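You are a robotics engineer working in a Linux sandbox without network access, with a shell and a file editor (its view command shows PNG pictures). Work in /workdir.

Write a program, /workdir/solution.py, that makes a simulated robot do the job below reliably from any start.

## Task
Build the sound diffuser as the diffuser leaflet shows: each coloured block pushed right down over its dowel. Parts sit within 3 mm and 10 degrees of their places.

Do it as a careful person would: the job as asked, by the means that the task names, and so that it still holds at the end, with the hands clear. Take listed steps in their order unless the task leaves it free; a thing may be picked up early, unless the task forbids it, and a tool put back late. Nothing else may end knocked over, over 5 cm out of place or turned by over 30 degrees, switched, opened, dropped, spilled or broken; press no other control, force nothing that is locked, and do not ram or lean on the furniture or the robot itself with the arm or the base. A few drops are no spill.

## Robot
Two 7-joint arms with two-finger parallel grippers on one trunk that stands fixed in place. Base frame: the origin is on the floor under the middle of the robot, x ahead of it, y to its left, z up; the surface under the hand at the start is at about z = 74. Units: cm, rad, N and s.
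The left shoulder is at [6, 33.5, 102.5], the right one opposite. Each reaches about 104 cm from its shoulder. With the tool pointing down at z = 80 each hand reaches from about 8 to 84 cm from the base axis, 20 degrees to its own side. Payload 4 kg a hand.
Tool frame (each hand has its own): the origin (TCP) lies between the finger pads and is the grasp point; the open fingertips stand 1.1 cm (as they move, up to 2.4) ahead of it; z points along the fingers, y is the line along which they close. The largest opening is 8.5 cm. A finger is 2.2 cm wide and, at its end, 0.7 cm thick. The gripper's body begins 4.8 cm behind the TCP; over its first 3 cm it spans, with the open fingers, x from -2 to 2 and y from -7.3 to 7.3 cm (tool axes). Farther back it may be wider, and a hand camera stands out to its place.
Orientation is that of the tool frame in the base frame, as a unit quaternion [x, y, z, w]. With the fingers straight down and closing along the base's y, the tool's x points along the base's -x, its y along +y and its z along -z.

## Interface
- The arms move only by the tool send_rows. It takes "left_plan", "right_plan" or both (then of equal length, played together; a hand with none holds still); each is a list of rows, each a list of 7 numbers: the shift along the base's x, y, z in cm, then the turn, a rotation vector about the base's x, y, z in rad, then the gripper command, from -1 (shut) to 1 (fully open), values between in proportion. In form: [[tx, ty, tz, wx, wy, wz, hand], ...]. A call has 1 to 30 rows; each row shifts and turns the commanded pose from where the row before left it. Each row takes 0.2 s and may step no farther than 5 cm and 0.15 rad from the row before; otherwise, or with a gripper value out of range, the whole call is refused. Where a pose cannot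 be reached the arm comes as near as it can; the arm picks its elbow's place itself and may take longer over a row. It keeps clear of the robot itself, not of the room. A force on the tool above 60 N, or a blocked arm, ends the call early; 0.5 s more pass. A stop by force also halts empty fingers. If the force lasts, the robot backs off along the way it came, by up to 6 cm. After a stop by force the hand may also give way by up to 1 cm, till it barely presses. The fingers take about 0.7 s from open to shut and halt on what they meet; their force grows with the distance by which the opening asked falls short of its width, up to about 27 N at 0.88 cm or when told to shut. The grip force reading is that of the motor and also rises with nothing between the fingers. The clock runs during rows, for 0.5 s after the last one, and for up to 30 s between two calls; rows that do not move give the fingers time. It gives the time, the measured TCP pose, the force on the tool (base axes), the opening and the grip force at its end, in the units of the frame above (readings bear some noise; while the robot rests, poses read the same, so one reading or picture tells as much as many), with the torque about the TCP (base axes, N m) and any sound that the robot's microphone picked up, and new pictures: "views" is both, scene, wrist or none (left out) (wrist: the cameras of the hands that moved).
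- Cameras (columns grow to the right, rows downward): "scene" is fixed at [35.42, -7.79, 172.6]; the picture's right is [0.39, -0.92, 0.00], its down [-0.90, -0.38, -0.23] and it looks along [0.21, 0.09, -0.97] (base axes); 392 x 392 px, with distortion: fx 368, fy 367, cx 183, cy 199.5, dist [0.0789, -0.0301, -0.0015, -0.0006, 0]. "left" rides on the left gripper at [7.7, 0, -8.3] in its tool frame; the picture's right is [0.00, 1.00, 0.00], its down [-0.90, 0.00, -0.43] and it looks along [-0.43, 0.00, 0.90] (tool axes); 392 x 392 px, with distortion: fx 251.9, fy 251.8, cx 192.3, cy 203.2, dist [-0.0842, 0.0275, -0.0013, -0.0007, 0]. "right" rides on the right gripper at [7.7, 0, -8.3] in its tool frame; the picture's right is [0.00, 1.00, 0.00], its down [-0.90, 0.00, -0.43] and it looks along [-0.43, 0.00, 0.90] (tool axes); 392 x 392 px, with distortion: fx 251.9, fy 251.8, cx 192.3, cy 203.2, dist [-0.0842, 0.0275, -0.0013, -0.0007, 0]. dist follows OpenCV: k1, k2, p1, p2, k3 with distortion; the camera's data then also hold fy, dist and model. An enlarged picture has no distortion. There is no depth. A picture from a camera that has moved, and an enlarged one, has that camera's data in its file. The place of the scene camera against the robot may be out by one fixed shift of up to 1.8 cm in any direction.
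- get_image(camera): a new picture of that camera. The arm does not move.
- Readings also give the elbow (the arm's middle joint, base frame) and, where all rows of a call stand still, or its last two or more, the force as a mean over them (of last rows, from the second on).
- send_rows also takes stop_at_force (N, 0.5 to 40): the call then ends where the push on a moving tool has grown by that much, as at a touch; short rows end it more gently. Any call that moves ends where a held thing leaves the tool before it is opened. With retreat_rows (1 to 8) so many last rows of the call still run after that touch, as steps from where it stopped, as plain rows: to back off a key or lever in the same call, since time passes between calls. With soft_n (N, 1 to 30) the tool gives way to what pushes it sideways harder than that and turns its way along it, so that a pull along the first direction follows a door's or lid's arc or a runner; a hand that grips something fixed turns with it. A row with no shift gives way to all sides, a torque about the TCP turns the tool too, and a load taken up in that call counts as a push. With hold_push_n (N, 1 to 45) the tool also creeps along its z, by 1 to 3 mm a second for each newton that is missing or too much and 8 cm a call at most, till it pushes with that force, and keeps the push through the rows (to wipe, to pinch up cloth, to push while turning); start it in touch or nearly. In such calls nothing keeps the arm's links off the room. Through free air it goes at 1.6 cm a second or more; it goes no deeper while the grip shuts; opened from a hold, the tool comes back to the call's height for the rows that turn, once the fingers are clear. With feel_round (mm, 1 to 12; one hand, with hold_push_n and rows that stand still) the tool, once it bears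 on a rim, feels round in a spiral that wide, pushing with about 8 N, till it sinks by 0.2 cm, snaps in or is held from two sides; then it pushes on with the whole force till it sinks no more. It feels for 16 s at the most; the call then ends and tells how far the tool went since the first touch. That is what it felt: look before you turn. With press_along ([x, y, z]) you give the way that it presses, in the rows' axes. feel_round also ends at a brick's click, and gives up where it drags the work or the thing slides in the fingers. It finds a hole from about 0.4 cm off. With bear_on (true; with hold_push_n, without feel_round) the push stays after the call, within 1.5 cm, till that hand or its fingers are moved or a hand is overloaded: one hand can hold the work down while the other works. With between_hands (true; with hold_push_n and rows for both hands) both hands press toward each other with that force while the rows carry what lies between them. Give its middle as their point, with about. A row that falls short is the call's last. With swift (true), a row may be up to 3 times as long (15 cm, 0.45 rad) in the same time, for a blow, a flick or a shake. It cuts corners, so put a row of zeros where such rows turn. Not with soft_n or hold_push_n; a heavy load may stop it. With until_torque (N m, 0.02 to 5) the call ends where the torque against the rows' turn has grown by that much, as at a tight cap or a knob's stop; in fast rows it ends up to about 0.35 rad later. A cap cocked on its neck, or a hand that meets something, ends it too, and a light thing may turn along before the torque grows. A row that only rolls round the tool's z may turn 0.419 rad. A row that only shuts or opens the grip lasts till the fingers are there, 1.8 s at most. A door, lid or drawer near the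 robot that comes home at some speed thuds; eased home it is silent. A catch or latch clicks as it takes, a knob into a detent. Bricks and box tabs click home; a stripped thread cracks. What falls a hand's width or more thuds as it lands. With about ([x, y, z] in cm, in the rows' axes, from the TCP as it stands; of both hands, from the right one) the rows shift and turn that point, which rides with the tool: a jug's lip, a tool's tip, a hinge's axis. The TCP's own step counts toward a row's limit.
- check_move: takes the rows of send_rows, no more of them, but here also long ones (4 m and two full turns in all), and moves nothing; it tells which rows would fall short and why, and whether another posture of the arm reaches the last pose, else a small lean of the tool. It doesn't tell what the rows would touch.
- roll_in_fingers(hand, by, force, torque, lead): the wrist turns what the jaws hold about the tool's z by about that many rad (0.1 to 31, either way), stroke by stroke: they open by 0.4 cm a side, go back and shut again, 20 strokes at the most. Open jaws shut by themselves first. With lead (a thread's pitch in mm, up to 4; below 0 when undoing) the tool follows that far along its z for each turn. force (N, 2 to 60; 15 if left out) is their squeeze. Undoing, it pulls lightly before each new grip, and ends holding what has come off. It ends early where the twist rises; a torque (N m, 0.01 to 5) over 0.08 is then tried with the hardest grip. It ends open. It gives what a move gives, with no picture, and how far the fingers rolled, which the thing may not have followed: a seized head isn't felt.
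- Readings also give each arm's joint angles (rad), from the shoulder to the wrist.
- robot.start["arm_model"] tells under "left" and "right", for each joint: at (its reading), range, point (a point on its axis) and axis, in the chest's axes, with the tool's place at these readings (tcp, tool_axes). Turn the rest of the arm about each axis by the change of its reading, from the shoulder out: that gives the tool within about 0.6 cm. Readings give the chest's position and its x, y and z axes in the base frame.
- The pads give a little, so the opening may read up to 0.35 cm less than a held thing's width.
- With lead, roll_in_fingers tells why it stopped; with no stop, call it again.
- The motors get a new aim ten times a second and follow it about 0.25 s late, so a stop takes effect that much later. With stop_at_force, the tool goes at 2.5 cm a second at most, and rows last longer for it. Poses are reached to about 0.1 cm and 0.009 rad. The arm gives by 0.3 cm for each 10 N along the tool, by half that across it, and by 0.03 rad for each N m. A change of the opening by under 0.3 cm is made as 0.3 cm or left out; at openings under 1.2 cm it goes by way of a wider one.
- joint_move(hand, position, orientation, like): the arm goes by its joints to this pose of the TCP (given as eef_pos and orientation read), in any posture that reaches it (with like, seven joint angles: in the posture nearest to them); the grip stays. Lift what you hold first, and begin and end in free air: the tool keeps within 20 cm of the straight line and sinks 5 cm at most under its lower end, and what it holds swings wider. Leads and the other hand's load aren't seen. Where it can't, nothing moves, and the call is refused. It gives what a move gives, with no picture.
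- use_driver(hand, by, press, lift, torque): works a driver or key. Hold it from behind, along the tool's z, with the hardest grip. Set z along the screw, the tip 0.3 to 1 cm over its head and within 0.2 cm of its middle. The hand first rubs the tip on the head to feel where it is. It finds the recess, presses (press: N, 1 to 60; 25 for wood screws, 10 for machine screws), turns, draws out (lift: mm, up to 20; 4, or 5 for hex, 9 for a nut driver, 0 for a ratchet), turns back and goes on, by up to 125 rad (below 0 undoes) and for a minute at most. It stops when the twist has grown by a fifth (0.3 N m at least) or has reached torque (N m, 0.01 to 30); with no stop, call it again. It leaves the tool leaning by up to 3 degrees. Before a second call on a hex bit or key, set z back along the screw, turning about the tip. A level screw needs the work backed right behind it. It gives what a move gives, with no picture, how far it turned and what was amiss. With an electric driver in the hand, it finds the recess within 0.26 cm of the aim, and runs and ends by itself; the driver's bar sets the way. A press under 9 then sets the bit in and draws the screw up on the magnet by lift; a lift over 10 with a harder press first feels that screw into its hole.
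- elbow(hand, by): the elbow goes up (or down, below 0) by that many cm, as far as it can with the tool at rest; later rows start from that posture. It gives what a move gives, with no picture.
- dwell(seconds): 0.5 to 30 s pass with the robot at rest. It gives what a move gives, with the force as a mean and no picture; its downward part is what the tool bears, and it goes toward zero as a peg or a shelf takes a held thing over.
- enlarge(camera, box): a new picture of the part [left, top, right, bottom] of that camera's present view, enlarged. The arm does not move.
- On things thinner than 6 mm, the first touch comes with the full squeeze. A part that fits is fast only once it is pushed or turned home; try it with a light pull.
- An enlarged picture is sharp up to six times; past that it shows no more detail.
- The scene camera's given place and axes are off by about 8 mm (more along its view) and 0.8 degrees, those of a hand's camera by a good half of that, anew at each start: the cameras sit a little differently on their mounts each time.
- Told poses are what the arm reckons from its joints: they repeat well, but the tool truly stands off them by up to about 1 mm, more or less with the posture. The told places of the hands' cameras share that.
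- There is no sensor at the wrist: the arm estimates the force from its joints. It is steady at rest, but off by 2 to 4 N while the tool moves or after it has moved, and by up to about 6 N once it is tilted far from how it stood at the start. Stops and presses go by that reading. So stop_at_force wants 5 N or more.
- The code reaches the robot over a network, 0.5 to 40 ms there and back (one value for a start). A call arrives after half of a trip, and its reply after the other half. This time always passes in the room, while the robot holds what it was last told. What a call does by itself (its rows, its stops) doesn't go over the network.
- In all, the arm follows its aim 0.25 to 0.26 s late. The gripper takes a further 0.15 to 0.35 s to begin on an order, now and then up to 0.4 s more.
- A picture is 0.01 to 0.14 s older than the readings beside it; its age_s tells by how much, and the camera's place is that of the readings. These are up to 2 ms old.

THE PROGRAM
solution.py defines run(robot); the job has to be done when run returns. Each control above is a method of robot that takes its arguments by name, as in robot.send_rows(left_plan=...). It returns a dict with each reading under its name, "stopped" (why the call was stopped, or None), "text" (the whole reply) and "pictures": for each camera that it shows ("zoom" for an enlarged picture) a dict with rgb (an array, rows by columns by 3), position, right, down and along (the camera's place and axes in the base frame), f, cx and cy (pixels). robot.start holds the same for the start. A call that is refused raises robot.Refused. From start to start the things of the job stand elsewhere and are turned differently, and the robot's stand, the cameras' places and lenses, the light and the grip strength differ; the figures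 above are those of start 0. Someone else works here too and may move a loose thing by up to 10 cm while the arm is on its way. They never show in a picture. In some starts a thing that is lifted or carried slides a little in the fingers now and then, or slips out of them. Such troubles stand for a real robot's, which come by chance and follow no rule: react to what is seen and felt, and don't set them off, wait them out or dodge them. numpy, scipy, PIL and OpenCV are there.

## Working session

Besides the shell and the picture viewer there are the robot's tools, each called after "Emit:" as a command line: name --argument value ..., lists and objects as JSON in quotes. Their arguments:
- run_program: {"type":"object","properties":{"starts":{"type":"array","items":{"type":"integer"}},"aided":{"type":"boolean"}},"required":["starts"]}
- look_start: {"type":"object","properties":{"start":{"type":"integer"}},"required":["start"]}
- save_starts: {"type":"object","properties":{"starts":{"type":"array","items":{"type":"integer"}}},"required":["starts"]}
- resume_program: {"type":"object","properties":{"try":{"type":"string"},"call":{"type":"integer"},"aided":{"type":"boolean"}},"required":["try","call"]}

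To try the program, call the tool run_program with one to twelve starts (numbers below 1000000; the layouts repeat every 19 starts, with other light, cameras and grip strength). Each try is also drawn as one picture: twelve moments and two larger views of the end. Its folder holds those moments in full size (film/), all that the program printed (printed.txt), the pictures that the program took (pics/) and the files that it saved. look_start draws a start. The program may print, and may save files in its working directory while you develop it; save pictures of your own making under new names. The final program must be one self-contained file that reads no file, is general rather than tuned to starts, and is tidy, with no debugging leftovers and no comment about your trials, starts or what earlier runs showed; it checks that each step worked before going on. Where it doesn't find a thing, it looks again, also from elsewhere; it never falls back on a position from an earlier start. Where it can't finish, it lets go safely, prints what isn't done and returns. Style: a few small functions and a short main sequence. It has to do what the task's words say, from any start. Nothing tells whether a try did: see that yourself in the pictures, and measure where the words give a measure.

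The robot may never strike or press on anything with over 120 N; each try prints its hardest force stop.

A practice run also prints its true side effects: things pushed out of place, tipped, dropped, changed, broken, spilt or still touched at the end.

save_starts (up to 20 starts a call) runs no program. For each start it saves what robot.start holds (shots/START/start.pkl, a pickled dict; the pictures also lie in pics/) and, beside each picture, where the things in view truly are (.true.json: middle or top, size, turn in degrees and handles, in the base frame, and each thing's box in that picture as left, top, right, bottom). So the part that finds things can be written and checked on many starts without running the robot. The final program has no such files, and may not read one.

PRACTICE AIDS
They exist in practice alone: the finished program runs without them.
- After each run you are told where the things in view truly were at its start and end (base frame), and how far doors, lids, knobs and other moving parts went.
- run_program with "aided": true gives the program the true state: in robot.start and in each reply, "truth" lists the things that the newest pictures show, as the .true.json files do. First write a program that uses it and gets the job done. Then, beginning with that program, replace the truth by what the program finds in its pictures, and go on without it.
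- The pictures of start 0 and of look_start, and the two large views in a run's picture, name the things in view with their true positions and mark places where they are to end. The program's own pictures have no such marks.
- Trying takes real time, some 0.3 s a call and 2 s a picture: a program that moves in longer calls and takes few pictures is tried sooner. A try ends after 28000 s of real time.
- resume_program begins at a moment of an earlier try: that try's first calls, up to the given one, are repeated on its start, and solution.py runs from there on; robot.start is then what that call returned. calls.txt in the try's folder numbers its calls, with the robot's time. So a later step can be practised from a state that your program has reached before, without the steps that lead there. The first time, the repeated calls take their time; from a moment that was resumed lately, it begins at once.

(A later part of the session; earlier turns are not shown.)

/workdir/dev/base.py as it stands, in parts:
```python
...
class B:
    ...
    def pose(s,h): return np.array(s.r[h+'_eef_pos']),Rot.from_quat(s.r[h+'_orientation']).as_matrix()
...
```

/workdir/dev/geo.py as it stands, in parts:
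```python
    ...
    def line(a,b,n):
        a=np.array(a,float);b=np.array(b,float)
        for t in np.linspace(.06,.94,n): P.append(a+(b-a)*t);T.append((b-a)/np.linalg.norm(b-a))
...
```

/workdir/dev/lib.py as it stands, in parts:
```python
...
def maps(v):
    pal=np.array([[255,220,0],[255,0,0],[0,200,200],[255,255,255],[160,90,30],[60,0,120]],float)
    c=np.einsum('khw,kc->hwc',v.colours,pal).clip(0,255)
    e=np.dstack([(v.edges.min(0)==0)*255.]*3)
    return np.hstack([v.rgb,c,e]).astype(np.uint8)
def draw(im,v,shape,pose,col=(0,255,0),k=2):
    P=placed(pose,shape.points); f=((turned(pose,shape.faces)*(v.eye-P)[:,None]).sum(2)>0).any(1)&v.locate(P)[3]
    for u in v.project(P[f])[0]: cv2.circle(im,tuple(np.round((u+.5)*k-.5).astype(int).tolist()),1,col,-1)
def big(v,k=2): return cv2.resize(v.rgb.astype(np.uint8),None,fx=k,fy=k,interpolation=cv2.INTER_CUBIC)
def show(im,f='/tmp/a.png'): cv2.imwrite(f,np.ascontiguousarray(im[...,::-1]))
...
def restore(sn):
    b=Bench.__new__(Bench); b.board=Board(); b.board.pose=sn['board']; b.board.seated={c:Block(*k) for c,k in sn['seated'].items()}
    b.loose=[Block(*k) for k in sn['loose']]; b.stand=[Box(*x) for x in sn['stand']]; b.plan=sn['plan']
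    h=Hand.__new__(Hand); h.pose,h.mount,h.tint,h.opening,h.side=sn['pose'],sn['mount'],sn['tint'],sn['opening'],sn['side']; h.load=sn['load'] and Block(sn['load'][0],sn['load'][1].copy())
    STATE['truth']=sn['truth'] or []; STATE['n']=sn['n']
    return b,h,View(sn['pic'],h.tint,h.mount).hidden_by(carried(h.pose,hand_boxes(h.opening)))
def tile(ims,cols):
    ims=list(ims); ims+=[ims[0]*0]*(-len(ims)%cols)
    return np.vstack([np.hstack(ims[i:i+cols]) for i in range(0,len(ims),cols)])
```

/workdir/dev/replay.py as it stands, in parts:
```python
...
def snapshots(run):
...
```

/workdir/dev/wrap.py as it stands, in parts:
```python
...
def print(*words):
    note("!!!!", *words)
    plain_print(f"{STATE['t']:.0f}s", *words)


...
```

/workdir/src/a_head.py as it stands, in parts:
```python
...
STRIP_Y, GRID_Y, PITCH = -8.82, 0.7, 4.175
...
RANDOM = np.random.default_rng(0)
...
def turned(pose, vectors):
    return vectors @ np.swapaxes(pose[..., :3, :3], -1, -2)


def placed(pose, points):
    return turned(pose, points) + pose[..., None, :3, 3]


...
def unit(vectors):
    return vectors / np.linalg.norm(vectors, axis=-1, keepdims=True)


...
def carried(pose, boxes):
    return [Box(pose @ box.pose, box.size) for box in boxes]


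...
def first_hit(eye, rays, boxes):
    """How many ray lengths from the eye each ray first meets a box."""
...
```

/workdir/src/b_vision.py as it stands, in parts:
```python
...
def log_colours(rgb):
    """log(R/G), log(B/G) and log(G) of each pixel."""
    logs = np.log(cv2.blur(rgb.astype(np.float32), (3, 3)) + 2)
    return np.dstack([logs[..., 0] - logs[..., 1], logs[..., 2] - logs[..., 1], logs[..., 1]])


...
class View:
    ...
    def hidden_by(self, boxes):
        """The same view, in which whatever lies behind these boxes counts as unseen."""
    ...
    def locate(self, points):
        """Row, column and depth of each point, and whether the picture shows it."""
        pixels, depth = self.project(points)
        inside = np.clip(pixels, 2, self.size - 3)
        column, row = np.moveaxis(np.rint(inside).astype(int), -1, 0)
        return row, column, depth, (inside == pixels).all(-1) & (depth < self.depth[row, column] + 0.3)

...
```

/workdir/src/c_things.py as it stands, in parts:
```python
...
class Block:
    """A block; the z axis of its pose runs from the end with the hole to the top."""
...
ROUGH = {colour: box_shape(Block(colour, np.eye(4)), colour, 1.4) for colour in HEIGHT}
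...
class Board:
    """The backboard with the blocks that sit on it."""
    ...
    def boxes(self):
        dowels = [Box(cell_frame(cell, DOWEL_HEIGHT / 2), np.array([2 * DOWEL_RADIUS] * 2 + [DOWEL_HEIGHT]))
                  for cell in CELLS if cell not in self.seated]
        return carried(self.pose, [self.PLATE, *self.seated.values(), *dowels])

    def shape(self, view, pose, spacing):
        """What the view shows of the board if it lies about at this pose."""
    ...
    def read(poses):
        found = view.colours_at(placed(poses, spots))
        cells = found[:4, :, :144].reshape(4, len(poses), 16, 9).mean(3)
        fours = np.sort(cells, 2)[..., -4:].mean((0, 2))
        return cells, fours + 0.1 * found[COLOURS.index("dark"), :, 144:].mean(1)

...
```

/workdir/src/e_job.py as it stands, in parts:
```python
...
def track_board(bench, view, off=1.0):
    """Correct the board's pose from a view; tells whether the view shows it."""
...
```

```bash
cd /workdir; for s in 2 5 14; do echo == $s; grep -B7 -A22 "missed" runs/008_start$s/notes.txt | cut -c1-150 | grep -v "found [rtw]"; done; echo == 3; head -22 runs/008_start3/notes.txt | cut -c1-170
```

```text
== 2
  34   44.8 MOVE left yellow (0, 3) 0.3 0
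  36   49.4 recheck yellow [-0.13 -0.12 -0.  ] s0.90 v1.00 at [55.44 13.48 75.25] 1.5 | y [-0.06  0.18  0.05] tilt0
  36   49.4 recheck red [-0.06 -0.14 -0.02] s0.92 v1.00 at [49.89 20.69 76.5 ] 65.7 | r [-0.01  0.19 -0.  ] tilt0
  36   49.4 recheck red [-0.08 -0.1  -0.01] s0.92 v0.72 at [62.58  1.07 76.5 ] 0.6 | r [-0.02  0.07 -0.  ] tilt0
  36   49.4 recheck teal [-0.14 -0.15  0.03] s0.88 v0.38 at [62.62 22.17 77.75] 12.1 | t [0.02 0.17 0.05] tilt0
  36   49.4 recheck teal [-0.09 -0.11  0.01] s0.85 v1.00 at [67.06 10.76 77.75] 65.6 | t [-0.04  0.06  0.05] tilt0
  40   58.3 !!!! the fingers missed the yellow block
  48   67.5 scene board s0.94 v1.00 at [47.24  1.43 76.32] -89.9 | d [-0.96  1.13  1.02] tilt0
  51   74.1 board [ 0.667 -1.222 -0.007] s0.89 v1.00 at [48.1   0.45 75.2 ] -90.3 | d [-0.1   0.15 -0.1 ] tilt0
  51   74.1 found yellow False s0.84 v1.00 at [53.26 30.71 75.25] 59.9 | y [0.16 0.41 0.05] tilt0
  51   74.1 found yellow False s0.81 v1.00 at [57.29 19.98 75.25] 4.1 | y [0.09 0.28 0.05] tilt0
  51   74.1 found yellow False s0.77 v1.00 at [ 51.23 -28.59  75.25] 11.1 | y [-0.27  0.11  0.05] tilt0
  51   74.1 found yellow False s0.76 v1.00 at [ 48.34 -16.67  75.25] 25.3 | y [-0.16  0.13  0.05] tilt0
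== 5
  42   60.0 board [0.011 0.042 0.002] s0.97 v0.46 at [72.6  -2.67 75.21] 86.9 | d [-0.1   0.03 -0.09] tilt0
  44   67.5 lowered 0.11 [-0.042 -0.048  0.11   0.002  0.    -0.006]
  47   71.5 board [-0.073 -0.09   0.001] s0.88 v0.62 at [72.53 -2.76 75.2 ] 87.0 | d [-0.07 -0.06 -0.1 ] tilt0
  47   71.5 seated [-0.027  0.005 -0.006 -0.001 -0.    -0.011] s0.94 v1.00 at [65.22 -8.64 76.44] -3.6 | y [-0.08 -0.04  0.04] tilt0
  47   71.5 MOVE right yellow (2, 2) 2.4 10
  49   75.3 recheck yellow [-0.05 -0.18 -0.03] s0.87 v1.00 at [49.41  8.15 75.25] -4.9 | y [-0.09 -0.05  0.05] tilt0
  49   75.3 recheck yellow [-0.01 -0.2   0.03] s0.95 v1.00 at [38.39 13.12 75.25] 83.4 | y [-0.11 -0.08  0.05] tilt0
  53   82.4 !!!! the fingers missed the yellow block
  61   93.5 scene board s0.89 v1.00 at [70.44 -4.22 76.34] 86.1 | d [-2.16 -1.52  1.04] tilt0
  64  100.8 board [1.433 1.401 0.016] s0.83 v1.00 at [72.52 -2.8  75.21] 87.0 | d [-0.08 -0.1  -0.09] tilt0
  64  100.8 found yellow False s0.84 v1.00 at [49.39  8.3  75.25] -3.0 | y [-0.11  0.1   0.05] tilt0
  64  100.8 found yellow False s0.77 v1.00 at [ 40.69 -10.02  75.25] 15.4 | y [-0.11 -0.12  0.05] tilt0
  64  100.8 found yellow False s0.77 v1.00 at [36.99  4.96 75.25] 1.1 | y [-0.11  0.06  0.05] tilt0
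== 14
  58   89.0 lowered 0.08 [ 0.02  -0.026  0.076  0.     0.004 -0.003]
  61   92.7 board [-0.022 -0.001 -0.   ] s0.94 v0.96 at [70.6  -5.18 75.15] -86.4 | d [ 0.    0.12 -0.15] tilt0
  61   92.7 seated [ 0.028 -0.018 -0.146  0.    -0.001  0.003] s0.92 v1.00 at [69.11 -3.2  76.3 ] 93.8 | y [ 0.01  0.1  -0.1 ] tilt0
  61   92.7 MOVE right yellow (2, 2) 2.1 10
  63   96.2 recheck yellow [-0.   -0.07 -0.  ] s0.94 v1.00 at [ 53.13 -22.51  75.25] -5.6 | y [0.03 0.19 0.05] tilt0
  63   96.2 recheck red [-0.04 -0.06 -0.01] s0.90 v1.00 at [ 67.1  -25.89  76.49] 21.0 | r [-0.    0.21 -0.01] tilt0
  63   96.2 recheck red [0.   0.17 0.01] s0.94 v0.95 at [55.54 -8.82 76.49] 74.9 | r [ 0.04  0.28 -0.01] tilt0
  67  104.1 !!!! the fingers missed the yellow block
  75  112.2 scene board s0.93 v1.00 at [70.68 -3.92 73.69] -86.5 | d [ 0.08  1.38 -1.61] tilt0
  78  118.2 board [ 0.21  -1.185  0.001] s0.90 v1.00 at [70.59 -5.17 75.17] -86.4 | d [-0.01  0.13 -0.13] tilt0
  78  118.2 found yellow False s0.82 v1.00 at [ 62.17 -21.13  75.25] -6.7 | y [-0.03  0.17  0.05] tilt0
  78  118.2 found yellow False s0.79 v1.00 at [55.82 18.85 75.25] 60.4 | y [-0.08  0.35  0.05] tilt0
  78  118.2 MOVE right yellow (2, 2) 2.3 10
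  80  122.6 recheck yellow [-0.05 -0.03  0.01] s0.96 v1.00 at [ 62.13 -21.16  75.25] -6.2 | y [-0.07  0.14  0.05] tilt0
  80  122.6 recheck red [-0.06  0.02 -0.  ] s0.93 v0.78 at [55.48 -8.89 76.5 ] 74.7 | r [-0.02  0.21 -0.  ] tilt0
  80  122.6 recheck red [-0.05 -0.03  0.01] s0.90 v0.95 at [ 67.04 -25.92  76.49] 21.5 | r [-0.06  0.18 -0.01] tilt0
  80  122.6 recheck teal [-0.02  0.05  0.03] s0.84 v0.84 at [ 71.66 -19.03  77.74] 76.6 | t [-0.04  0.17  0.04] tilt0
== 3
   5    4.5 scene board s0.94 v1.00 at [ 68.93 -11.21  76.56] 179.5 | d [ 0.43 -0.91  1.26] tilt0
   8   12.3 calibrate left s0.87 v1.00 at [ 68.84 -10.13  74.68] -179.3 | d [ 0.34  0.17 -0.62] tilt0
   9   12.3    CHECK left hand would fall short: row 1, 2 (row 1: joint 7 at its end (1 is at the shoulder); short by 0.0 cm and 0.471 rad; another posture of the arm rea
  10   12.3    CHECK left hand would fall short: row 1, 2 (row 1: joint 7 at its end (1 is at the shoulder); short by 1.5 cm and 0.454 rad; another posture of the arm rea
  11   12.3    CHECK left hand would fall short: row 1, 2 (row 1: joint 7 at its end (1 is at the shoulder); short by 2.4 cm and 0.384 rad; another posture of the arm rea
  12   12.3    CHECK left hand would fall short: row 1, 2, 3 (row 1: joint 7 at its end (1 is at the shoulder); short by 0.0 cm and 0.646 rad; another posture of the arm 
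  13   12.3    CHECK left hand would fall short: row 1, 2, 3 (row 1: joint 7 at its end (1 is at the shoulder); short by 1.0 cm and 0.628 rad; another posture of the arm 
  14   12.3    CHECK left hand would fall short: row 1, 2, 3 (row 1: joint 7 at its end (1 is at the shoulder); short by 2.4 cm and 0.663 rad; another posture of the arm 
  15   12.3    CHECK left hand would fall short: row 1, 2, 3, 4 (row 1: joint 7 at its end (1 is at the shoulder); short by 0.0 cm and 0.75 rad; another posture of the ar
  16   12.3    CHECK left hand would fall short: row 1, 2, 3, 4 (row 1: joint 7 at its end (1 is at the shoulder); short by 0.8 cm and 0.75 rad; another posture of the ar
  16   12.3 !!!! the left camera does not show the board
  24   21.7 scene board s0.94 v1.00 at [ 68.93 -11.21  76.55] 179.5 | d [ 0.43 -0.91  1.25] tilt0
  27   29.4 calibrate left s0.86 v1.00 at [ 68.85 -10.14  74.7 ] -179.3 | d [ 0.35  0.16 -0.6 ] tilt0
  28   29.4    CHECK left hand would fall short: row 1, 2 (row 1: joint 7 at its end (1 is at the shoulder); short by 0.0 cm and 0.471 rad; another posture of the arm rea
  29   29.4    CHECK left hand would fall short: row 1, 2 (row 1: joint 7 at its end (1 is at the shoulder); short by 1.5 cm and 0.454 rad; another posture of the arm rea
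  30   29.4    CHECK left hand would fall short: row 1, 2 (row 1: joint 7 at its end (1 is at the shoulder); short by 2.5 cm and 0.384 rad; another posture of the arm rea
  31   29.4    CHECK left hand would fall short: row 1, 2, 3 (row 1: joint 7 at its end (1 is at the shoulder); short by 0.0 cm and 0.646 rad; another posture of the arm 
  32   29.4    CHECK left hand would fall short: row 1, 2, 3 (row 1: joint 7 at its end (1 is at the shoulder); short by 1.1 cm and 0.646 rad; another posture of the arm 
  33   29.4    CHECK left hand would fall short: row 1, 2, 3 (row 1: joint 7 at its end (1 is at the shoulder); short by 2.4 cm and 0.663 rad; another posture of the arm 
  34   29.4    CHECK left hand would fall short: row 1, 2, 3, 4 (row 1: joint 7 at its end (1 is at the shoulder); short by 0.0 cm and 0.75 rad; another posture of the ar
  35   29.4    CHECK left hand would fall short: row 1, 2, 3, 4 (row 1: joint 7 at its end (1 is at the shoulder); short by 0.8 cm and 0.75 rad; another posture of the ar
  35   29.4 !!!! the left camera does not show the board
```

```bash
cd /workdir; for s in 2 5; do echo == $s; grep -B6 -A17 "slipped" runs/008_start$s/notes.txt | cut -c1-150; done; echo == 9; grep -B4 -A8 "board is not" runs/008_start9/notes.txt | cut -c1-150 | head -70
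```

```text
== 2
 181  311.4 board [0.014 0.002 0.   ] s0.77 v0.79 at [47.87  0.36 75.21] -91.2 | d [-0.13  0.16 -0.09] tilt0
 181  311.4 seated [-0.015 -0.026 -0.025 -0.    -0.    -0.004] s0.83 v0.61 at [46.61  6.62 78.93] -1.5 | t [-0.09  0.12  0.03] tilt0
 181  311.4 MOVE left teal (2, 0) 1.4 0
 183  314.9 recheck teal [0.07 0.06 0.01] s0.87 v1.00 at [66.98 10.89 77.74] 65.7 | t [-0.12  0.19  0.04] tilt0
 183  314.9 recheck white [-0.09  0.03  0.01] s0.75 v0.70 at [76.88  2.69 78.99] 25.8 | w [-0.12  0.09 -0.01] tilt0
 188  322.6    STOP stopped in row 4 (left hand): the held thing left the tool; the commanded pose is now the measured one
 188  322.6 !!!! the teal block slipped out of the fingers
 196  330.7 scene board s0.79 v1.00 at [47.04  1.36 76.22] -90.8 | d [-0.96  1.16  0.92] tilt0
 199  339.1 board [ 0.679 -1.191 -0.007] s0.78 v1.00 at [47.9   0.38 75.2 ] -91.3 | d [-0.1   0.18 -0.1 ] tilt0
 199  339.1 found teal False s0.84 v1.00 at [ 75.67 -22.36  77.75] 84.4 | t [-0.13 -0.06  0.05] tilt0
 199  339.1 found teal False s0.79 v1.00 at [66.58 -5.43 77.75] 71.2 | t [-0.02  0.07  0.05] tilt0
 199  339.1 found teal False s0.74 v1.00 at [71.33 16.79 77.75] 41.7 | t [0.23 0.39 1.75] tilt90
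 199  339.1 found white False s0.88 v1.00 at [77.1   2.67 79.  ] 24.0 | w [ 0.1   0.07 -0.  ] tilt0
 199  339.1 found white False s0.75 v1.00 at [ 74.13 -31.24  79.  ] 24.3 | t [-1.67 -8.94  1.3 ] tilt0
 199  339.1 found white False s0.70 v0.97 at [75.05 23.83 79.  ] 13.6 | w [0.25 0.13 0.  ] tilt0
 199  339.1 found white False s0.70 v1.00 at [75.84 -8.68 79.  ] 70.9 | w [-0.06  0.02 -0.  ] tilt0
 199  339.1 found white False s0.52 v0.89 at [19.13 20.99 79.  ] -0.2 | r [-23.37  14.49   1.3 ] tilt0
 199  339.1 found white False s0.51 v0.61 at [ 18.87 -21.92  79.  ] -1.7 | y [-23.43 -16.02   2.6 ] tilt0
 199  339.1 found white False s0.49 v1.00 at [19.1  14.46 79.  ] -1.1 | r [-23.4    7.96   1.3 ] tilt0
 199  339.1 found white False s0.45 v1.00 at [19.09 16.77 79.  ] -0.7 | r [-23.41  10.27   1.3 ] tilt0
 199  339.1 found white False s0.39 v0.92 at [86.48 53.21 79.  ] 17.8 | w [11.68 29.51  0.  ] tilt0
 199  339.1 found white False s0.38 v1.00 at [86.05 46.7  79.  ] 18.9 | w [11.25 23.    0.  ] tilt0
 199  339.1 MOVE left teal (1, 3) 1.5 10
 201  342.5 recheck teal [-0.48 -0.81  0.01] s0.41 v1.00 at [70.85 15.98 77.75] 42.2 | t [-0.25 -0.42  1.75] tilt90
== 5
 242  474.4 lowered 0.05 [ 0.002 -0.009  0.051 -0.     0.001 -0.002]
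 245  478.0 board [ 0.071  0.006 -0.005] s0.78 v0.48 at [72.87 -3.02 75.18] 85.0 | d [-0.03  0.08 -0.12] tilt0
 245  478.0 seated [-0.089  0.03  -0.01   0.    -0.001  0.005] s0.88 v0.61 at [78.51 -1.39 78.94] -4.7 | t [-0.09  0.01  0.04] tilt0
 245  478.0 MOVE left white (2, 3) 1.6 10
 247  481.0 recheck white [-0.08  0.16 -0.01] s0.86 v1.00 at [48.92 -8.84 79.  ] 89.2 | w [-0.08  0.06  0.  ] tilt0
 252  489.0    STOP stopped in row 4 (left hand): the held thing left the tool; the commanded pose is now the measured one
 252  489.0 !!!! the white block slipped out of the fingers
 260  497.8 scene board s0.81 v1.00 at [70.76 -4.6  76.32] 84.8 | d [-2.14 -1.5   1.02] tilt0
 263  505.0 board [1.449 1.468 0.013] s0.73 v1.00 at [72.91 -3.14 75.21] 85.6 | d [ 0.01 -0.04 -0.09] tilt0
 263  505.0 found white False s0.81 v1.00 at [49.25 -8.85 79.  ] -3.7 | w [-0.05  0.05  0.  ] tilt0
 263  505.0 found white False s0.77 v1.00 at [73.91 14.75 79.  ] 79.2 | w [0.01 0.15 0.  ] tilt0
 263  505.0 found white False s0.72 v1.00 at [76.83 21.21 79.  ] -9.1 | w [ 0.03  0.11 -0.  ] tilt0
 263  505.0 found white False s0.70 v1.00 at [ 77.36 -26.66  79.  ] 20.3 | r [ -0.54 -16.86   1.3 ] tilt0
 263  505.0 found white False s0.64 v0.79 at [ 19.05 -42.54  79.  ] 2.9 | w [-30.25 -33.64   0.  ] tilt0
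 263  505.0 found white False s0.59 v1.00 at [ 19.11 -37.66  79.  ] 1.6 | w [-30.19 -28.76   0.  ] tilt0
 263  505.0 found white False s0.59 v1.00 at [ 19.12 -34.09  79.  ] -1.9 | w [-30.18 -25.19  -0.  ] tilt0
 263  505.0 found white False s0.52 v0.91 at [19.   38.99 79.  ] 1.1 | w [-30.3   47.89  -0.  ] tilt0
 263  505.0 found white False s0.52 v1.00 at [19.04 30.82 79.  ] -0.0 | w [-30.26  39.72  -0.  ] tilt0
 263  505.0 found white False s0.50 v1.00 at [19.03 33.95 79.  ] 0.2 | w [-30.27  42.85  -0.  ] tilt0
 263  505.0 MOVE right white (2, 3) 1.5 10
 265  509.4 recheck white [-0.08 -0.08  0.02] s0.69 v1.00 at [49.17 -8.92 79.  ] -2.3 | w [-0.13 -0.02  0.  ] tilt0
 272  519.9 load [ 0.071 -0.054 -0.071 -0.007 -0.003  0.001] s0.72 v0.92 at [66.04 -0.59 88.67] -4.3 | w [-0.16  0.01  0.07] tilt0
 272  519.9 board [ 0.007 -0.04  -0.001] s0.78 v0.43 at [72.92 -3.18 75.18] 85.6 | d [ 0.02 -0.08 -0.12] tilt0
 274  527.5 lowered 0.07 [-0.062 -0.031  0.075  0.003  0.001  0.   ]
--
 307  590.2 board [-0.019  0.007  0.003] s0.64 v0.87 at [72.84 -3.14 75.18] 85.6 | d [-0.06 -0.04 -0.12] tilt0
 307  590.2 seated [ 0.006  0.022  0.021 -0.001 -0.     0.001] s0.86 v0.63 at [69.59 -9.15 80.22] 85.7 | y [ 3.99 -0.35  3.82] tilt0
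 307  590.2 MOVE left white (1, 0) 7.4 30
 310  597.6 recheck white [-0.05 -0.01 -0.01] s0.89 v1.00 at [76.69 21.13 79.01] -9.8 | w [-0.11  0.03  0.01] tilt0
 316  607.2    SOUND heard: thud
 316  607.2    STOP stopped in row 4 (left hand): the held thing left the tool; the commanded pose is now the measured one
 316  607.2 !!!! the white block slipped out of the fingers
 324  616.1 scene board s0.80 v1.00 at [70.81 -4.59 76.26] 84.8 | d [-2.09 -1.49  0.96] tilt0
 327  625.3 board [1.42  1.402 0.017] s0.74 v0.99 at [72.91 -3.17 75.18] 85.7 | d [ 0.01 -0.07 -0.12] tilt0
 327  625.3 found white False s0.72 v1.00 at [76.93 16.95 79.  ] -9.3 | w [ 0.03  0.15 -0.  ] tilt0
 327  625.3 found white False s0.62 v0.89 at [ 19.   -41.14  79.  ] 0.4 | y [-46.6  -32.34   2.6 ] tilt0
 327  625.3 found white False s0.59 v0.64 at [ 19.04 -44.22  79.  ] -0.5 | y [-46.56 -35.42   2.6 ] tilt0
 327  625.3 found white False s0.58 v1.00 at [ 19.07 -37.48  79.  ] 0.3 | y [-46.53 -28.68   2.6 ] tilt0
 327  625.3 found white False s0.56 v1.00 at [ 19.11 -34.23  79.  ] -2.0 | y [-46.49 -25.43   2.6 ] tilt0
 327  625.3 found white False s0.50 v0.91 at [18.92 38.93 79.  ] 1.2 | r [-47.58  35.33   1.3 ] tilt0
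 327  625.3 found white False s0.49 v1.00 at [18.96 31.15 79.  ] 1.5 | r [-47.54  27.55   1.3 ] tilt0
 327  625.3 found white False s0.49 v1.00 at [18.92 35.03 79.  ] 0.0 | r [-47.58  31.43   1.3 ] tilt0
 327  625.3 found white False s0.47 v1.00 at [18.95 24.77 79.  ] -0.1 | r [-47.55  21.17   1.3 ] tilt0
 327  625.3 found white False s0.43 v1.00 at [ 19.   -13.56  79.  ] 0.0 | y [-46.6   -4.76   2.6 ] tilt0
 327  625.3 MOVE left white (1, 0) 7.2 30
 330  633.3 recheck white [-0.14 -0.04 -0.02] s0.89 v1.00 at [76.79 16.91 78.99] -10.5 | w [-0.11  0.11 -0.01] tilt0
 337  644.9 load [-0.059  0.023 -0.022  0.002 -0.001 -0.002] s0.71 v0.91 at [78.4  -5.67 92.23] -4.5 | w [-0.1   0.03  0.03] tilt1
 337  644.9 board [-0.055  0.206 -0.015] s0.71 v0.52 at [72.85 -2.97 75.19] 84.8 | d [-0.05  0.13 -0.11] tilt0
 340  654.7 lowered 1.1 [-0.007 -0.042  1.096 -0.001  0.001 -0.002]
== 9
 242  465.5 MOVE left white (0, 2) 5.2 10
 245  474.4 recheck white [0.04 0.1  0.01] s0.80 v1.00 at [77.2  20.3  78.99] 61.4 | w [ 0.1   0.   -0.01] tilt0
 253  492.1 load [-0.063  0.079  0.034 -0.002 -0.003  0.   ] s0.83 v0.94 at [47.43 15.97 88.5 ] -92.9 | w [ 0.03 -0.03  0.  ] tilt1
 253  492.1 board [ 0.115  0.038 -0.011] s0.49 v0.75 at [44.52  9.93 75.21] -93.5 | d [ 0.02 -0.07 -0.09] tilt0
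 253  492.1 !!!! the board is not where it was
 262  500.6 scene board s0.62 v1.00 at [45.25 10.81 75.81] -94.1 | d [0.75 0.81 0.51] tilt0
 265  507.7 board [-0.733 -0.973  0.008] s0.66 v0.99 at [44.58  9.96 75.22] -93.6 | d [ 0.08 -0.04 -0.08] tilt0
 265  507.7 found white False s0.80 v1.00 at [82.93 36.62 79.  ] 63.4 | w [0.53 0.02 0.  ] tilt0
 265  507.7 found white False s0.41 v1.00 at [66.21 14.58 79.  ] -3.5 | w [ 1.51 -0.52  3.  ] tilt90
 265  507.7 found white True s0.82 v1.00 at [64.95 15.09 76.  ] 29.1 | w [ 0.25 -0.01  0.  ] tilt90
 265  507.7 found white True s0.46 v0.67 at [ 23.91 -51.87  76.  ] -136.6 | y [-14.79 -55.87  -0.4 ] tilt0
 265  507.7 found white True s0.39 v0.65 at [ 26.57 -51.94  76.  ] -100.3 | y [-12.13 -55.94  -0.4 ] tilt0
 265  507.7 found white True s0.37 v0.87 at [ 18.96 -48.13  76.  ] -144.5 | y [-19.74 -52.13  -0.4 ] tilt0
 265  507.7 MOVE left white (0, 2) 6.2 20
 267  513.8 recheck white [-0.44  0.03  0.01] s0.64 v1.00 at [82.5  36.66 78.99] 64.2 | w [ 0.1   0.06 -0.01] tilt0
 275  530.6 load [-0.033  0.084 -0.014 -0.001 -0.     0.   ] s0.63 v0.93 at [47.71 16.11 88.67] -93.9 | w [ 0.01  0.01 -0.03] tilt1
 275  530.6 board [-0.05  -0.026  0.004] s0.48 v0.69 at [44.53  9.94 75.2 ] -93.4 | d [ 0.03 -0.06 -0.1 ] tilt0
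 275  530.6 !!!! the board is not where it was
 284  544.6 scene board s0.56 v1.00 at [45.25 10.81 75.81] -94.1 | d [0.75 0.81 0.51] tilt0
 287  553.0 board [-0.741 -0.975  0.008] s0.57 v0.99 at [44.56  9.96 75.18] -93.6 | d [ 0.06 -0.04 -0.12] tilt0
 287  553.0 found white False s0.42 v1.00 at [66.2  14.57 79.  ] -2.9 | w [ 1.5  -0.53  3.  ] tilt90
 287  553.0 found white True s0.81 v1.00 at [64.94 15.08 76.  ] 30.7 | w [ 0.24 -0.02  0.  ] tilt90
 287  553.0 found white True s0.46 v0.67 at [ 23.94 -51.89  76.  ] 155.8 | y [-14.76 -55.89  -0.4 ] tilt0
 287  553.0 found white True s0.37 v0.82 at [ 18.9  -48.81  76.  ] 167.1 | y [-19.8  -52.81  -0.4 ] tilt0
 295  563.7 found white True s0.39 v0.53 at [53.07 21.67 76.  ] -25.9 | y [ 1.27  5.87 -0.4 ] tilt0
 309  583.4 MOVE left white None 1.6 100
--
 335  622.9 MOVE right white (0, 2) 12.3 45
 338  629.8 recheck white [-0.21  0.02  0.01] s0.94 v1.00 at [ 42.79 -17.98  76.  ] 158.1 | w [-0.21  0.12 -0.  ] tilt90
 345  644.0 load [-0.039  0.007  0.002 -0.001  0.057  0.001] s0.58 v0.85 at [47.68 16.08 92.35] -3.9 | w [ 0.08 -0.02 -0.15] tilt180
 345  644.0 board [ 0.031 -0.179  0.019] s0.44 v0.33 at [44.59  9.78 75.2 ] -92.5 | d [ 0.09 -0.22 -0.1 ] tilt0
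 345  644.0 !!!! the board is not where it was
 354  655.9 scene board s0.39 v1.00 at [45.24 10.81 75.78] -94.1 | d [0.74 0.81 0.48] tilt0
 357  664.1 board [-0.717 -0.968  0.009] s0.33 v0.99 at [44.57  9.96 75.19] -93.6 | d [ 0.07 -0.04 -0.11] tilt0
 360  667.1 board [-0.726 -0.946  0.008] s0.34 v0.98 at [44.56  9.98 75.21] -93.7 | d [ 0.06 -0.02 -0.09] tilt0
 363  670.2 board [-0.718 -0.96   0.006] s0.28 v1.00 at [44.56  9.97 75.21] -93.8 | d [ 0.06 -0.03 -0.09] tilt0
 366  673.2 board [-0.683 -0.965  0.008] s0.26 v0.99 at [44.6   9.96 75.21] -93.7 | d [ 0.1  -0.04 -0.09] tilt0
 370  682.4 board [-0.859 -0.936  0.026] s0.42 v0.99 at [44.42  9.99 75.23] -92.6 | d [-0.08 -0.01 -0.07] tilt0
 373  685.4 board [-0.864 -0.949  0.025] s0.33 v0.99 at [44.42  9.98 75.2 ] -92.7 | d [-0.08 -0.02 -0.1 ] tilt0
 376  688.5 board [-0.836 -0.916  0.027] s0.26 v0.99 at [44.45 10.01 75.22] -92.6 | d [-0.05  0.01 -0.08] tilt0
 379  691.5 board [-0.863 -0.944  0.024] s0.33 v0.97 at [44.42  9.98 75.23] -92.7 | d [-0.08 -0.02 -0.07] tilt0
 379  691.5 !!!! the board is not where the scene camera showed it
 387  700.9 scene board s0.39 v1.00 at [45.24 10.81 75.79] -94.1 | d [0.74 0.81 0.49] tilt0
 390  708.6 board [-0.685 -0.965  0.01 ] s0.33 v0.99 at [44.59  9.96 75.2 ] -93.6 | d [ 0.09 -0.04 -0.1 ] tilt0
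 393  711.6 board [-0.699 -0.954  0.009] s0.33 v0.98 at [44.58  9.97 75.21] -93.7 | d [ 0.08 -0.03 -0.09] tilt0
 396  714.7 board [-0.722 -0.998  0.006] s0.29 v1.00 at [44.56  9.93 75.23] -93.8 | d [ 0.06 -0.07 -0.07] tilt0
 399  717.7 board [-0.688 -0.946  0.01 ] s0.26 v0.99 at [44.59  9.98 75.26] -93.6 | d [ 0.09 -0.02 -0.04] tilt0
 403  726.8 board [-0.844 -0.951  0.027] s0.41 v0.99 at [44.43  9.98 75.23] -92.6 | d [-0.07 -0.02 -0.07] tilt0
 406  729.9 board [-0.832 -0.969  0.025] s0.32 v0.99 at [44.45  9.96 75.22] -92.8 | d [-0.05 -0.04 -0.08] tilt0
 409  733.0 board [-0.853 -0.943  0.028] s0.27 v0.98 at [44.43  9.99 75.2 ] -92.6 | d [-0.07 -0.01 -0.1 ] tilt0
 412  736.0 board [-0.863 -0.952  0.025] s0.34 v0.97 at [44.42  9.98 75.21] -92.7 | d [-0.08 -0.02 -0.09] tilt0
 412  736.0 !!!! the board is not where the scene camera showed it
```

```bash
cd /workdir; sed -i 's#def folder(run): .*#def folder(run): return glob.glob("/workdir/runs/%03d_start%s"%(int(str(run).split(":")[0]),(str(run).split(":")+["*"])[1]))[0]#' dev/replay.py
python - <<'E'
import pickle
log=pickle.load(open('/workdir/runs/008_start3/log.pkl','rb'))
for i in (0,1,2,7,8): print(log[i][0],log[i][2].get('left_joint angles'),log[i][2].get('left_eef_pos'),log[i][2].get('left_orientation'),log[i][2].get('left_elbow'))
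print(log[9][2]['text'])
log=pickle.load(open('/workdir/runs/008_start1/log.pkl','rb'))
print(log[2][2]['left_joint angles'],log[2][2]['right_joint angles'])
for s in range(19):
    d=pickle.load(open(f'/workdir/shots/{s}/start.pkl','rb')); print(s,d['left_joint angles'][-1],d['right_joint angles'][-1],end=' | ')
E
cat > dev/v2.py <<'E'
exec(open('/workdir/dev/lib.py').read())
ims=[]
for sn in snapshots(sys.argv[1]):
    if sn['n'] in map(int,sys.argv[2:]):
        b,h,v=restore(sn)
        if h.load: v=v.hidden_by(carried(h.pose,[h.load]))
        track_board(b,v); im=big(v,2); draw(im,v,b.board.shape(v,b.board.pose,.4),b.board.pose)
        m=maps(v); ims.append(np.hstack([im,np.vstack([m[:,392:784],m[:,784:]])]))
show(tile(ims,1))
E
python dev/v2.py 8:9 253 363
```

```text
start [-0.178, 0.442, 0.581, 1.4, -0.243, 1.372, -2.379] [46.61, 57.65, 103.02] [0.0, 1.0, 0.0, 0.0] [23.91, 36.92, 140.39]
send_rows [1.009, 0.496, 1.871, 1.908, -0.48, 1.407, -3.06] [35.97, 41.86, 103.02] [-0.434, 0.901, 0.0, 0.003] [18.1, 16.4, 139.21]
send_rows [1.0, 0.492, 1.862, 1.902, -0.476, 1.41, -3.06] [35.97, 41.95, 103.05] [-0.434, 0.901, 0.0, 0.0] [18.19, 16.5, 139.28]
send_rows [1.098, 1.194, 1.504, 1.087, -1.407, 1.405, -3.025] [64.73, -7.95, 91.29] [0.056, 0.983, -0.092, 0.145] [24.88, -1.5, 117.39]
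send_rows [1.101, 1.194, 1.503, 1.091, -1.407, 1.403, -3.025] [64.62, -8.02, 91.25] [0.056, 0.983, -0.092, 0.145] [24.79, -1.57, 117.4]
left hand would fall short: row 1, 2 (row 1: joint 7 at its end (1 is at the shoulder); short by 0.0 cm and 0.471 rad; another posture of the arm reaches the last pose)
[-0.534, 0.047, -0.255, 1.868, 0.012, 1.225, 2.517] [-1.487, 0.379, -1.555, 1.848, 0.394, 1.306, 2.065]
0 2.527 2.571 | 1 2.519 2.4 | 2 2.597 2.587 | 3 -2.379 -2.735 | 4 2.585 2.599 | 5 2.656 2.548 | 6 2.503 2.499 | 7 2.616 2.545 | 8 2.601 2.578 | 9 2.731 2.435 | 10 2.534 2.473 | 11 2.525 -2.459 | 12 2.529 2.426 | 13 2.597 2.51 | 14 2.449 2.398 | 15 2.309 2.489 | 16 2.491 2.424 | 17 2.513 2.426 | 18 2.468 2.396 | 492s the board is not where it was
531s the board is not where it was
644s the board is not where it was
692s the board is not where the scene camera showed it
736s the board is not where the scene camera showed it
done 745.3 cpu 40 calls 418
 253    0.0 board [ 0.117  0.036 -0.012] s0.48 v0.75 at [44.52  9.93 75.2 ] -93.5 | d [ 0.02 -0.07 -0.1 ] tilt0
 363    0.0 board [-0.719 -0.965  0.006] s0.28 v1.00 at [44.56  9.96 75.23] -93.8 | d [ 0.06 -0.04 -0.07] tilt0
```

View /tmp/a.png

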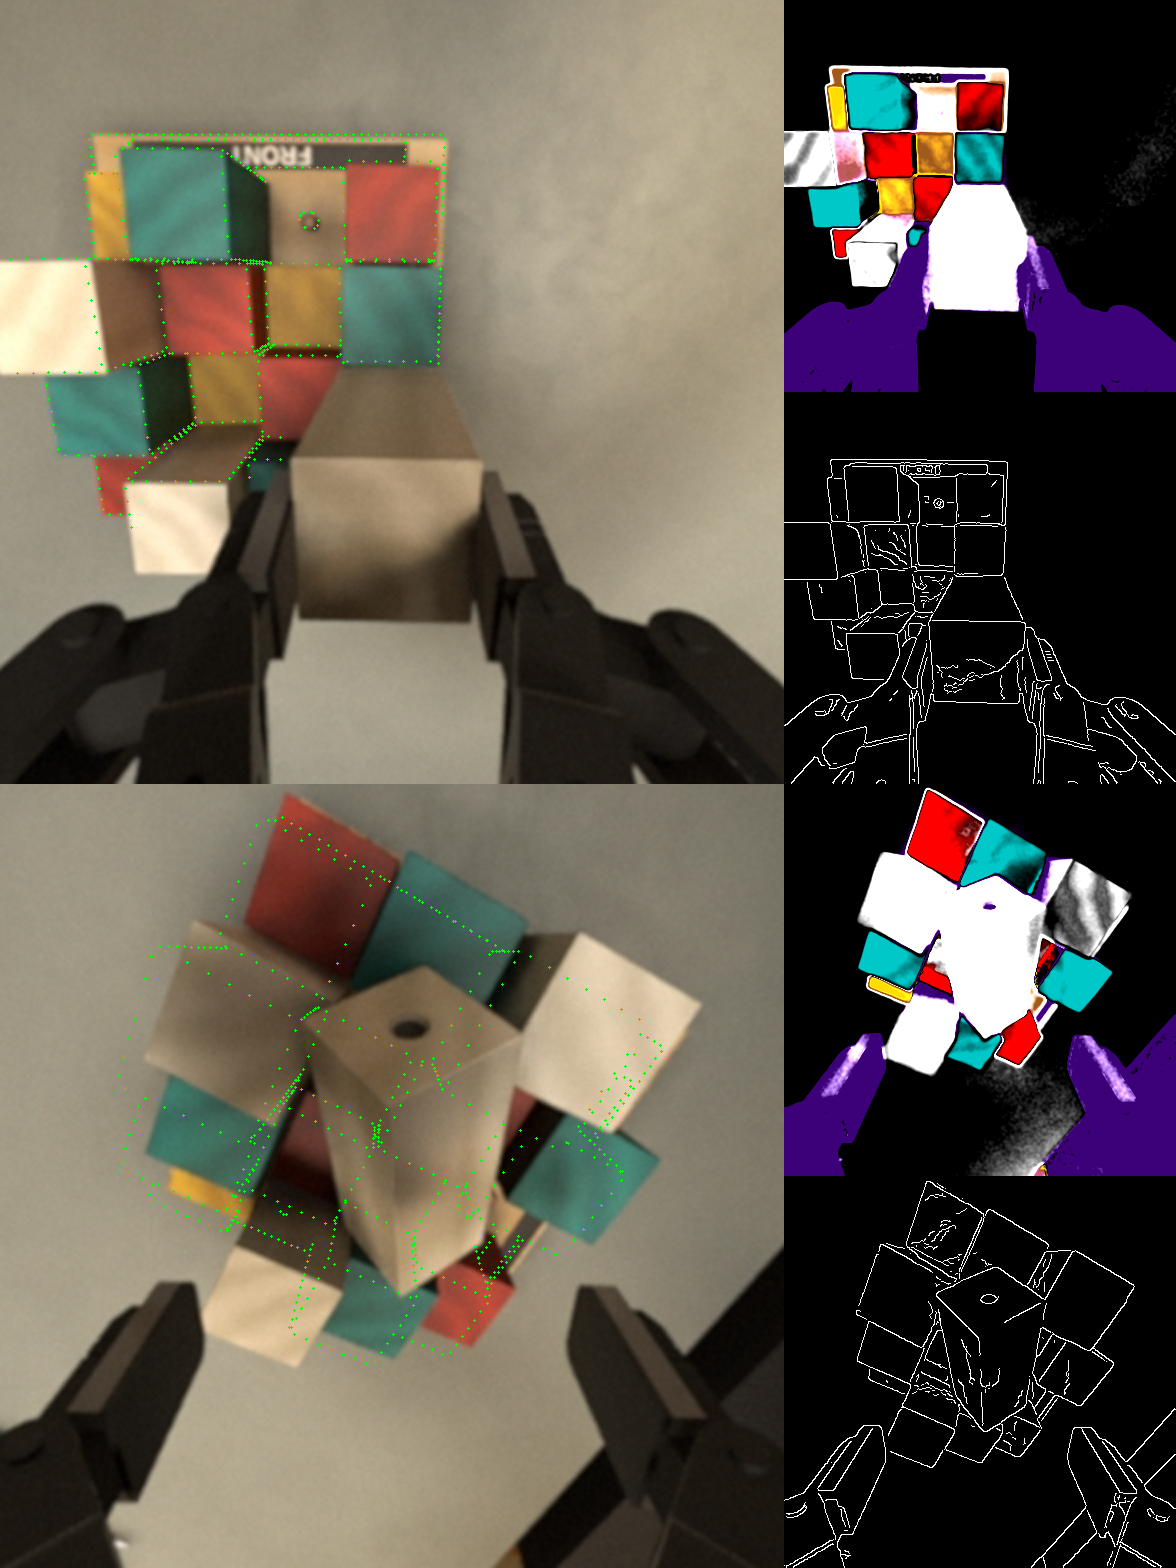

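```bash
cd /workdir; cat > dev/col2.py <<'E'
exec(open('/workdir/dev/lib.py').read())
import io,contextlib
out={}
for run in sys.argv[1:]:
    with contextlib.redirect_stdout(io.StringIO()): sns=snapshots(run)
    for sn in sns:
        if not sn['cal'] or (run=='8:9' and sn['n']>250) or (run=='8:2' and sn['n']>185): continue
        b,h,v=restore(sn); L=log_colours(v.rgb)-h.tint
        blocks=b.loose+[Block(k.colour,b.board.pose@k.pose) for k in b.board.seated.values()]+([Block(h.load.colour,h.pose@h.load.pose)] if h.load else [])
        if sn['caller']=='seat' and not h.load: continue
        allb=blocks+b.stand+b.board.boxes()
        def add(name,P):
            r,c,_,ok=v.locate(P); ok&=first_hit(v.eye,P-v.eye,allb)>0.99
            out.setdefault((run,h.side),{}).setdefault(name,[]).append(L[r,c][ok])
        for k in blocks:
            s=ROUGH[k.colour]; P=placed(k.pose,s.spots); f=(turned(k.pose,s.normals)*unit(v.eye-P)).sum(1)>.3
            add(k.colour,P[f])
        add('wood',placed(b.board.pose,Board.BARE+[0,0,.01]))
        add('dark',placed(b.board.pose,np.c_[[-6,-5,-4,4,5,6],[STRIP_Y]*6,[.02]*6]))
        add('table',np.c_[RANDOM.uniform(30,78,60),RANDOM.uniform(-40,33,60),[74.02]*60])
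out={k:{n:np.concatenate(a) for n,a in d.items()} for k,d in out.items()}
pickle.dump(out,open('/tmp/cols.pkl','wb'))
col=dict(table=(120,120,120),wood=(170,100,30),white=(255,255,255),yellow=(255,230,0),red=(255,0,0),teal=(0,220,220),dark=(150,0,255)); ims=[]
for k,d in out.items():
    im=np.zeros((440,400,3),np.uint8); cv2.putText(im,str(k),(5,15),0,.5,(255,255,255))
    for g in np.arange(-2,2,.5): cv2.line(im,(int(200+g*150),0),(int(200+g*150),440),(50,50,50)); cv2.line(im,(0,int(100-g*150)),(400,int(100-g*150)),(50,50,50))
    for n,c in col.items():
        for p in d[n]: im[int(np.clip(100-p[1]*150,0,439)),int(np.clip(200+p[0]*150,0,399))]=c
    ims.append(im)
    print(k,*[f'{n} {np.median(d[n],0).round(2)}' for n in col])
show(tile(ims,4))
E
python dev/col2.py 7 8:1 8:2 8:5 8:9 8:14
```

```text
('7', 'right') table [ 0.   -0.    0.09] wood [ 0.2  -0.28  0.16] white [ 0.09 -0.1  -0.12] yellow [ 0.31 -1.09 -0.27] red [ 0.99 -0.2  -1.04] teal [-0.77 -0.03 -0.77] dark [ 0.05  0.01 -0.61]
('7', 'left') table [-0.02  0.01 -0.04] wood [ 0.18 -0.27 -0.05] white [ 0.1  -0.1  -0.27] yellow [ 0.29 -1.15 -0.37] red [ 0.96 -0.15 -1.18] teal [-0.74 -0.   -0.63] dark [ 0.03  0.03 -0.74]
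('8:1', 'right') table [-0.01 -0.    0.02] wood [ 0.18 -0.27  0.17] white [ 0.1  -0.11 -0.18] yellow [ 0.29 -0.98 -0.25] red [ 0.99 -0.19 -1.13] teal [-0.73 -0.   -0.66] dark [ 0.06 -0.   -0.77]
('8:1', 'left') table [-0.01  0.02 -0.04] wood [ 0.18 -0.25 -0.04] white [ 0.07 -0.06 -0.12] yellow [ 0.28 -0.98 -0.28] red [ 0.94 -0.13 -1.16] teal [-0.69  0.01 -0.81] dark [ 0.04  0.03 -0.94]
('8:2', 'left') table [-0.01  0.01 -0.13] wood [ 0.18 -0.26 -0.07] white [ 0.08 -0.08 -0.33] yellow [ 0.29 -1.03 -0.59] red [ 0.97 -0.28 -1.57] teal [-0.81  0.   -0.91] dark [ 0.05  0.01 -0.9 ]
('8:2', 'right') table [-0.01 -0.   -0.01] wood [ 0.19 -0.27  0.12] white [ 0.07 -0.08 -0.  ] yellow [ 0.3  -0.97 -0.  ] red [ 1.07 -0.23 -1.57] teal [-0.84  0.01 -0.72] dark [ 0.05  0.   -0.63]
('8:5', 'right') table [-0.01  0.    0.14] wood [ 0.19 -0.29  0.12] white [ 0.09 -0.09 -0.09] yellow [ 0.3  -1.15 -0.24] red [ 1.04 -0.26 -1.2 ] teal [-0.78 -0.02 -0.58] dark [ 0.18 -0.26 -0.11]
('8:5', 'left') table [-0.01  0.02 -0.05] wood [ 0.2  -0.27 -0.03] white [ 0.1  -0.1  -0.09] yellow [ 0.3  -1.21 -0.42] red [ 0.99 -0.18 -1.24] teal [-0.77  0.   -0.61] dark [nan nan nan]
('8:9', 'left') table [-0.01  0.02 -0.17] wood [ 0.18 -0.25 -0.09] white [ 0.08 -0.07 -0.33] yellow [ 0.3  -1.01 -0.78] red [ 0.95 -0.17 -1.27] teal [-0.68  0.01 -0.74] dark [ 0.05  0.02 -0.98]
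('8:9', 'right') table [-0.    0.    0.06] wood [ 0.23 -0.32 -0.19] white [ 0.08 -0.09 -0.1 ] yellow [ 0.29 -0.92 -0.1 ] red [ 0.99 -0.2  -1.03] teal [-0.78 -0.02 -0.6 ] dark [ 0.07 -0.01 -0.7 ]
('8:14', 'right') table [-0.01  0.02  0.02] wood [ 0.18 -0.27  0.18] white [ 0.08 -0.08 -0.1 ] yellow [ 0.29 -1.08 -0.29] red [ 0.99 -0.19 -1.23] teal [-0.78  0.01 -0.63] dark [ 0.04  0.02 -0.68]
('8:14', 'left') table [-0.01  0.01  0.06] wood [ 0.18 -0.25  0.03] white [ 0.09 -0.09 -0.09] yellow [ 0.28 -1.07 -0.4 ] red [ 1.01 -0.21 -1.24] teal [-0.79  0.   -0.63] dark [ 0.04  0.03 -0.82]
numpy/_core/fromnumeric.py:3860: RuntimeWarning: Mean of empty slice.
  return _methods._mean(a, axis=axis, dtype=dtype,
numpy/_core/_methods.py:136: RuntimeWarning: invalid value encountered in divide
  ret = um.true_divide(
```

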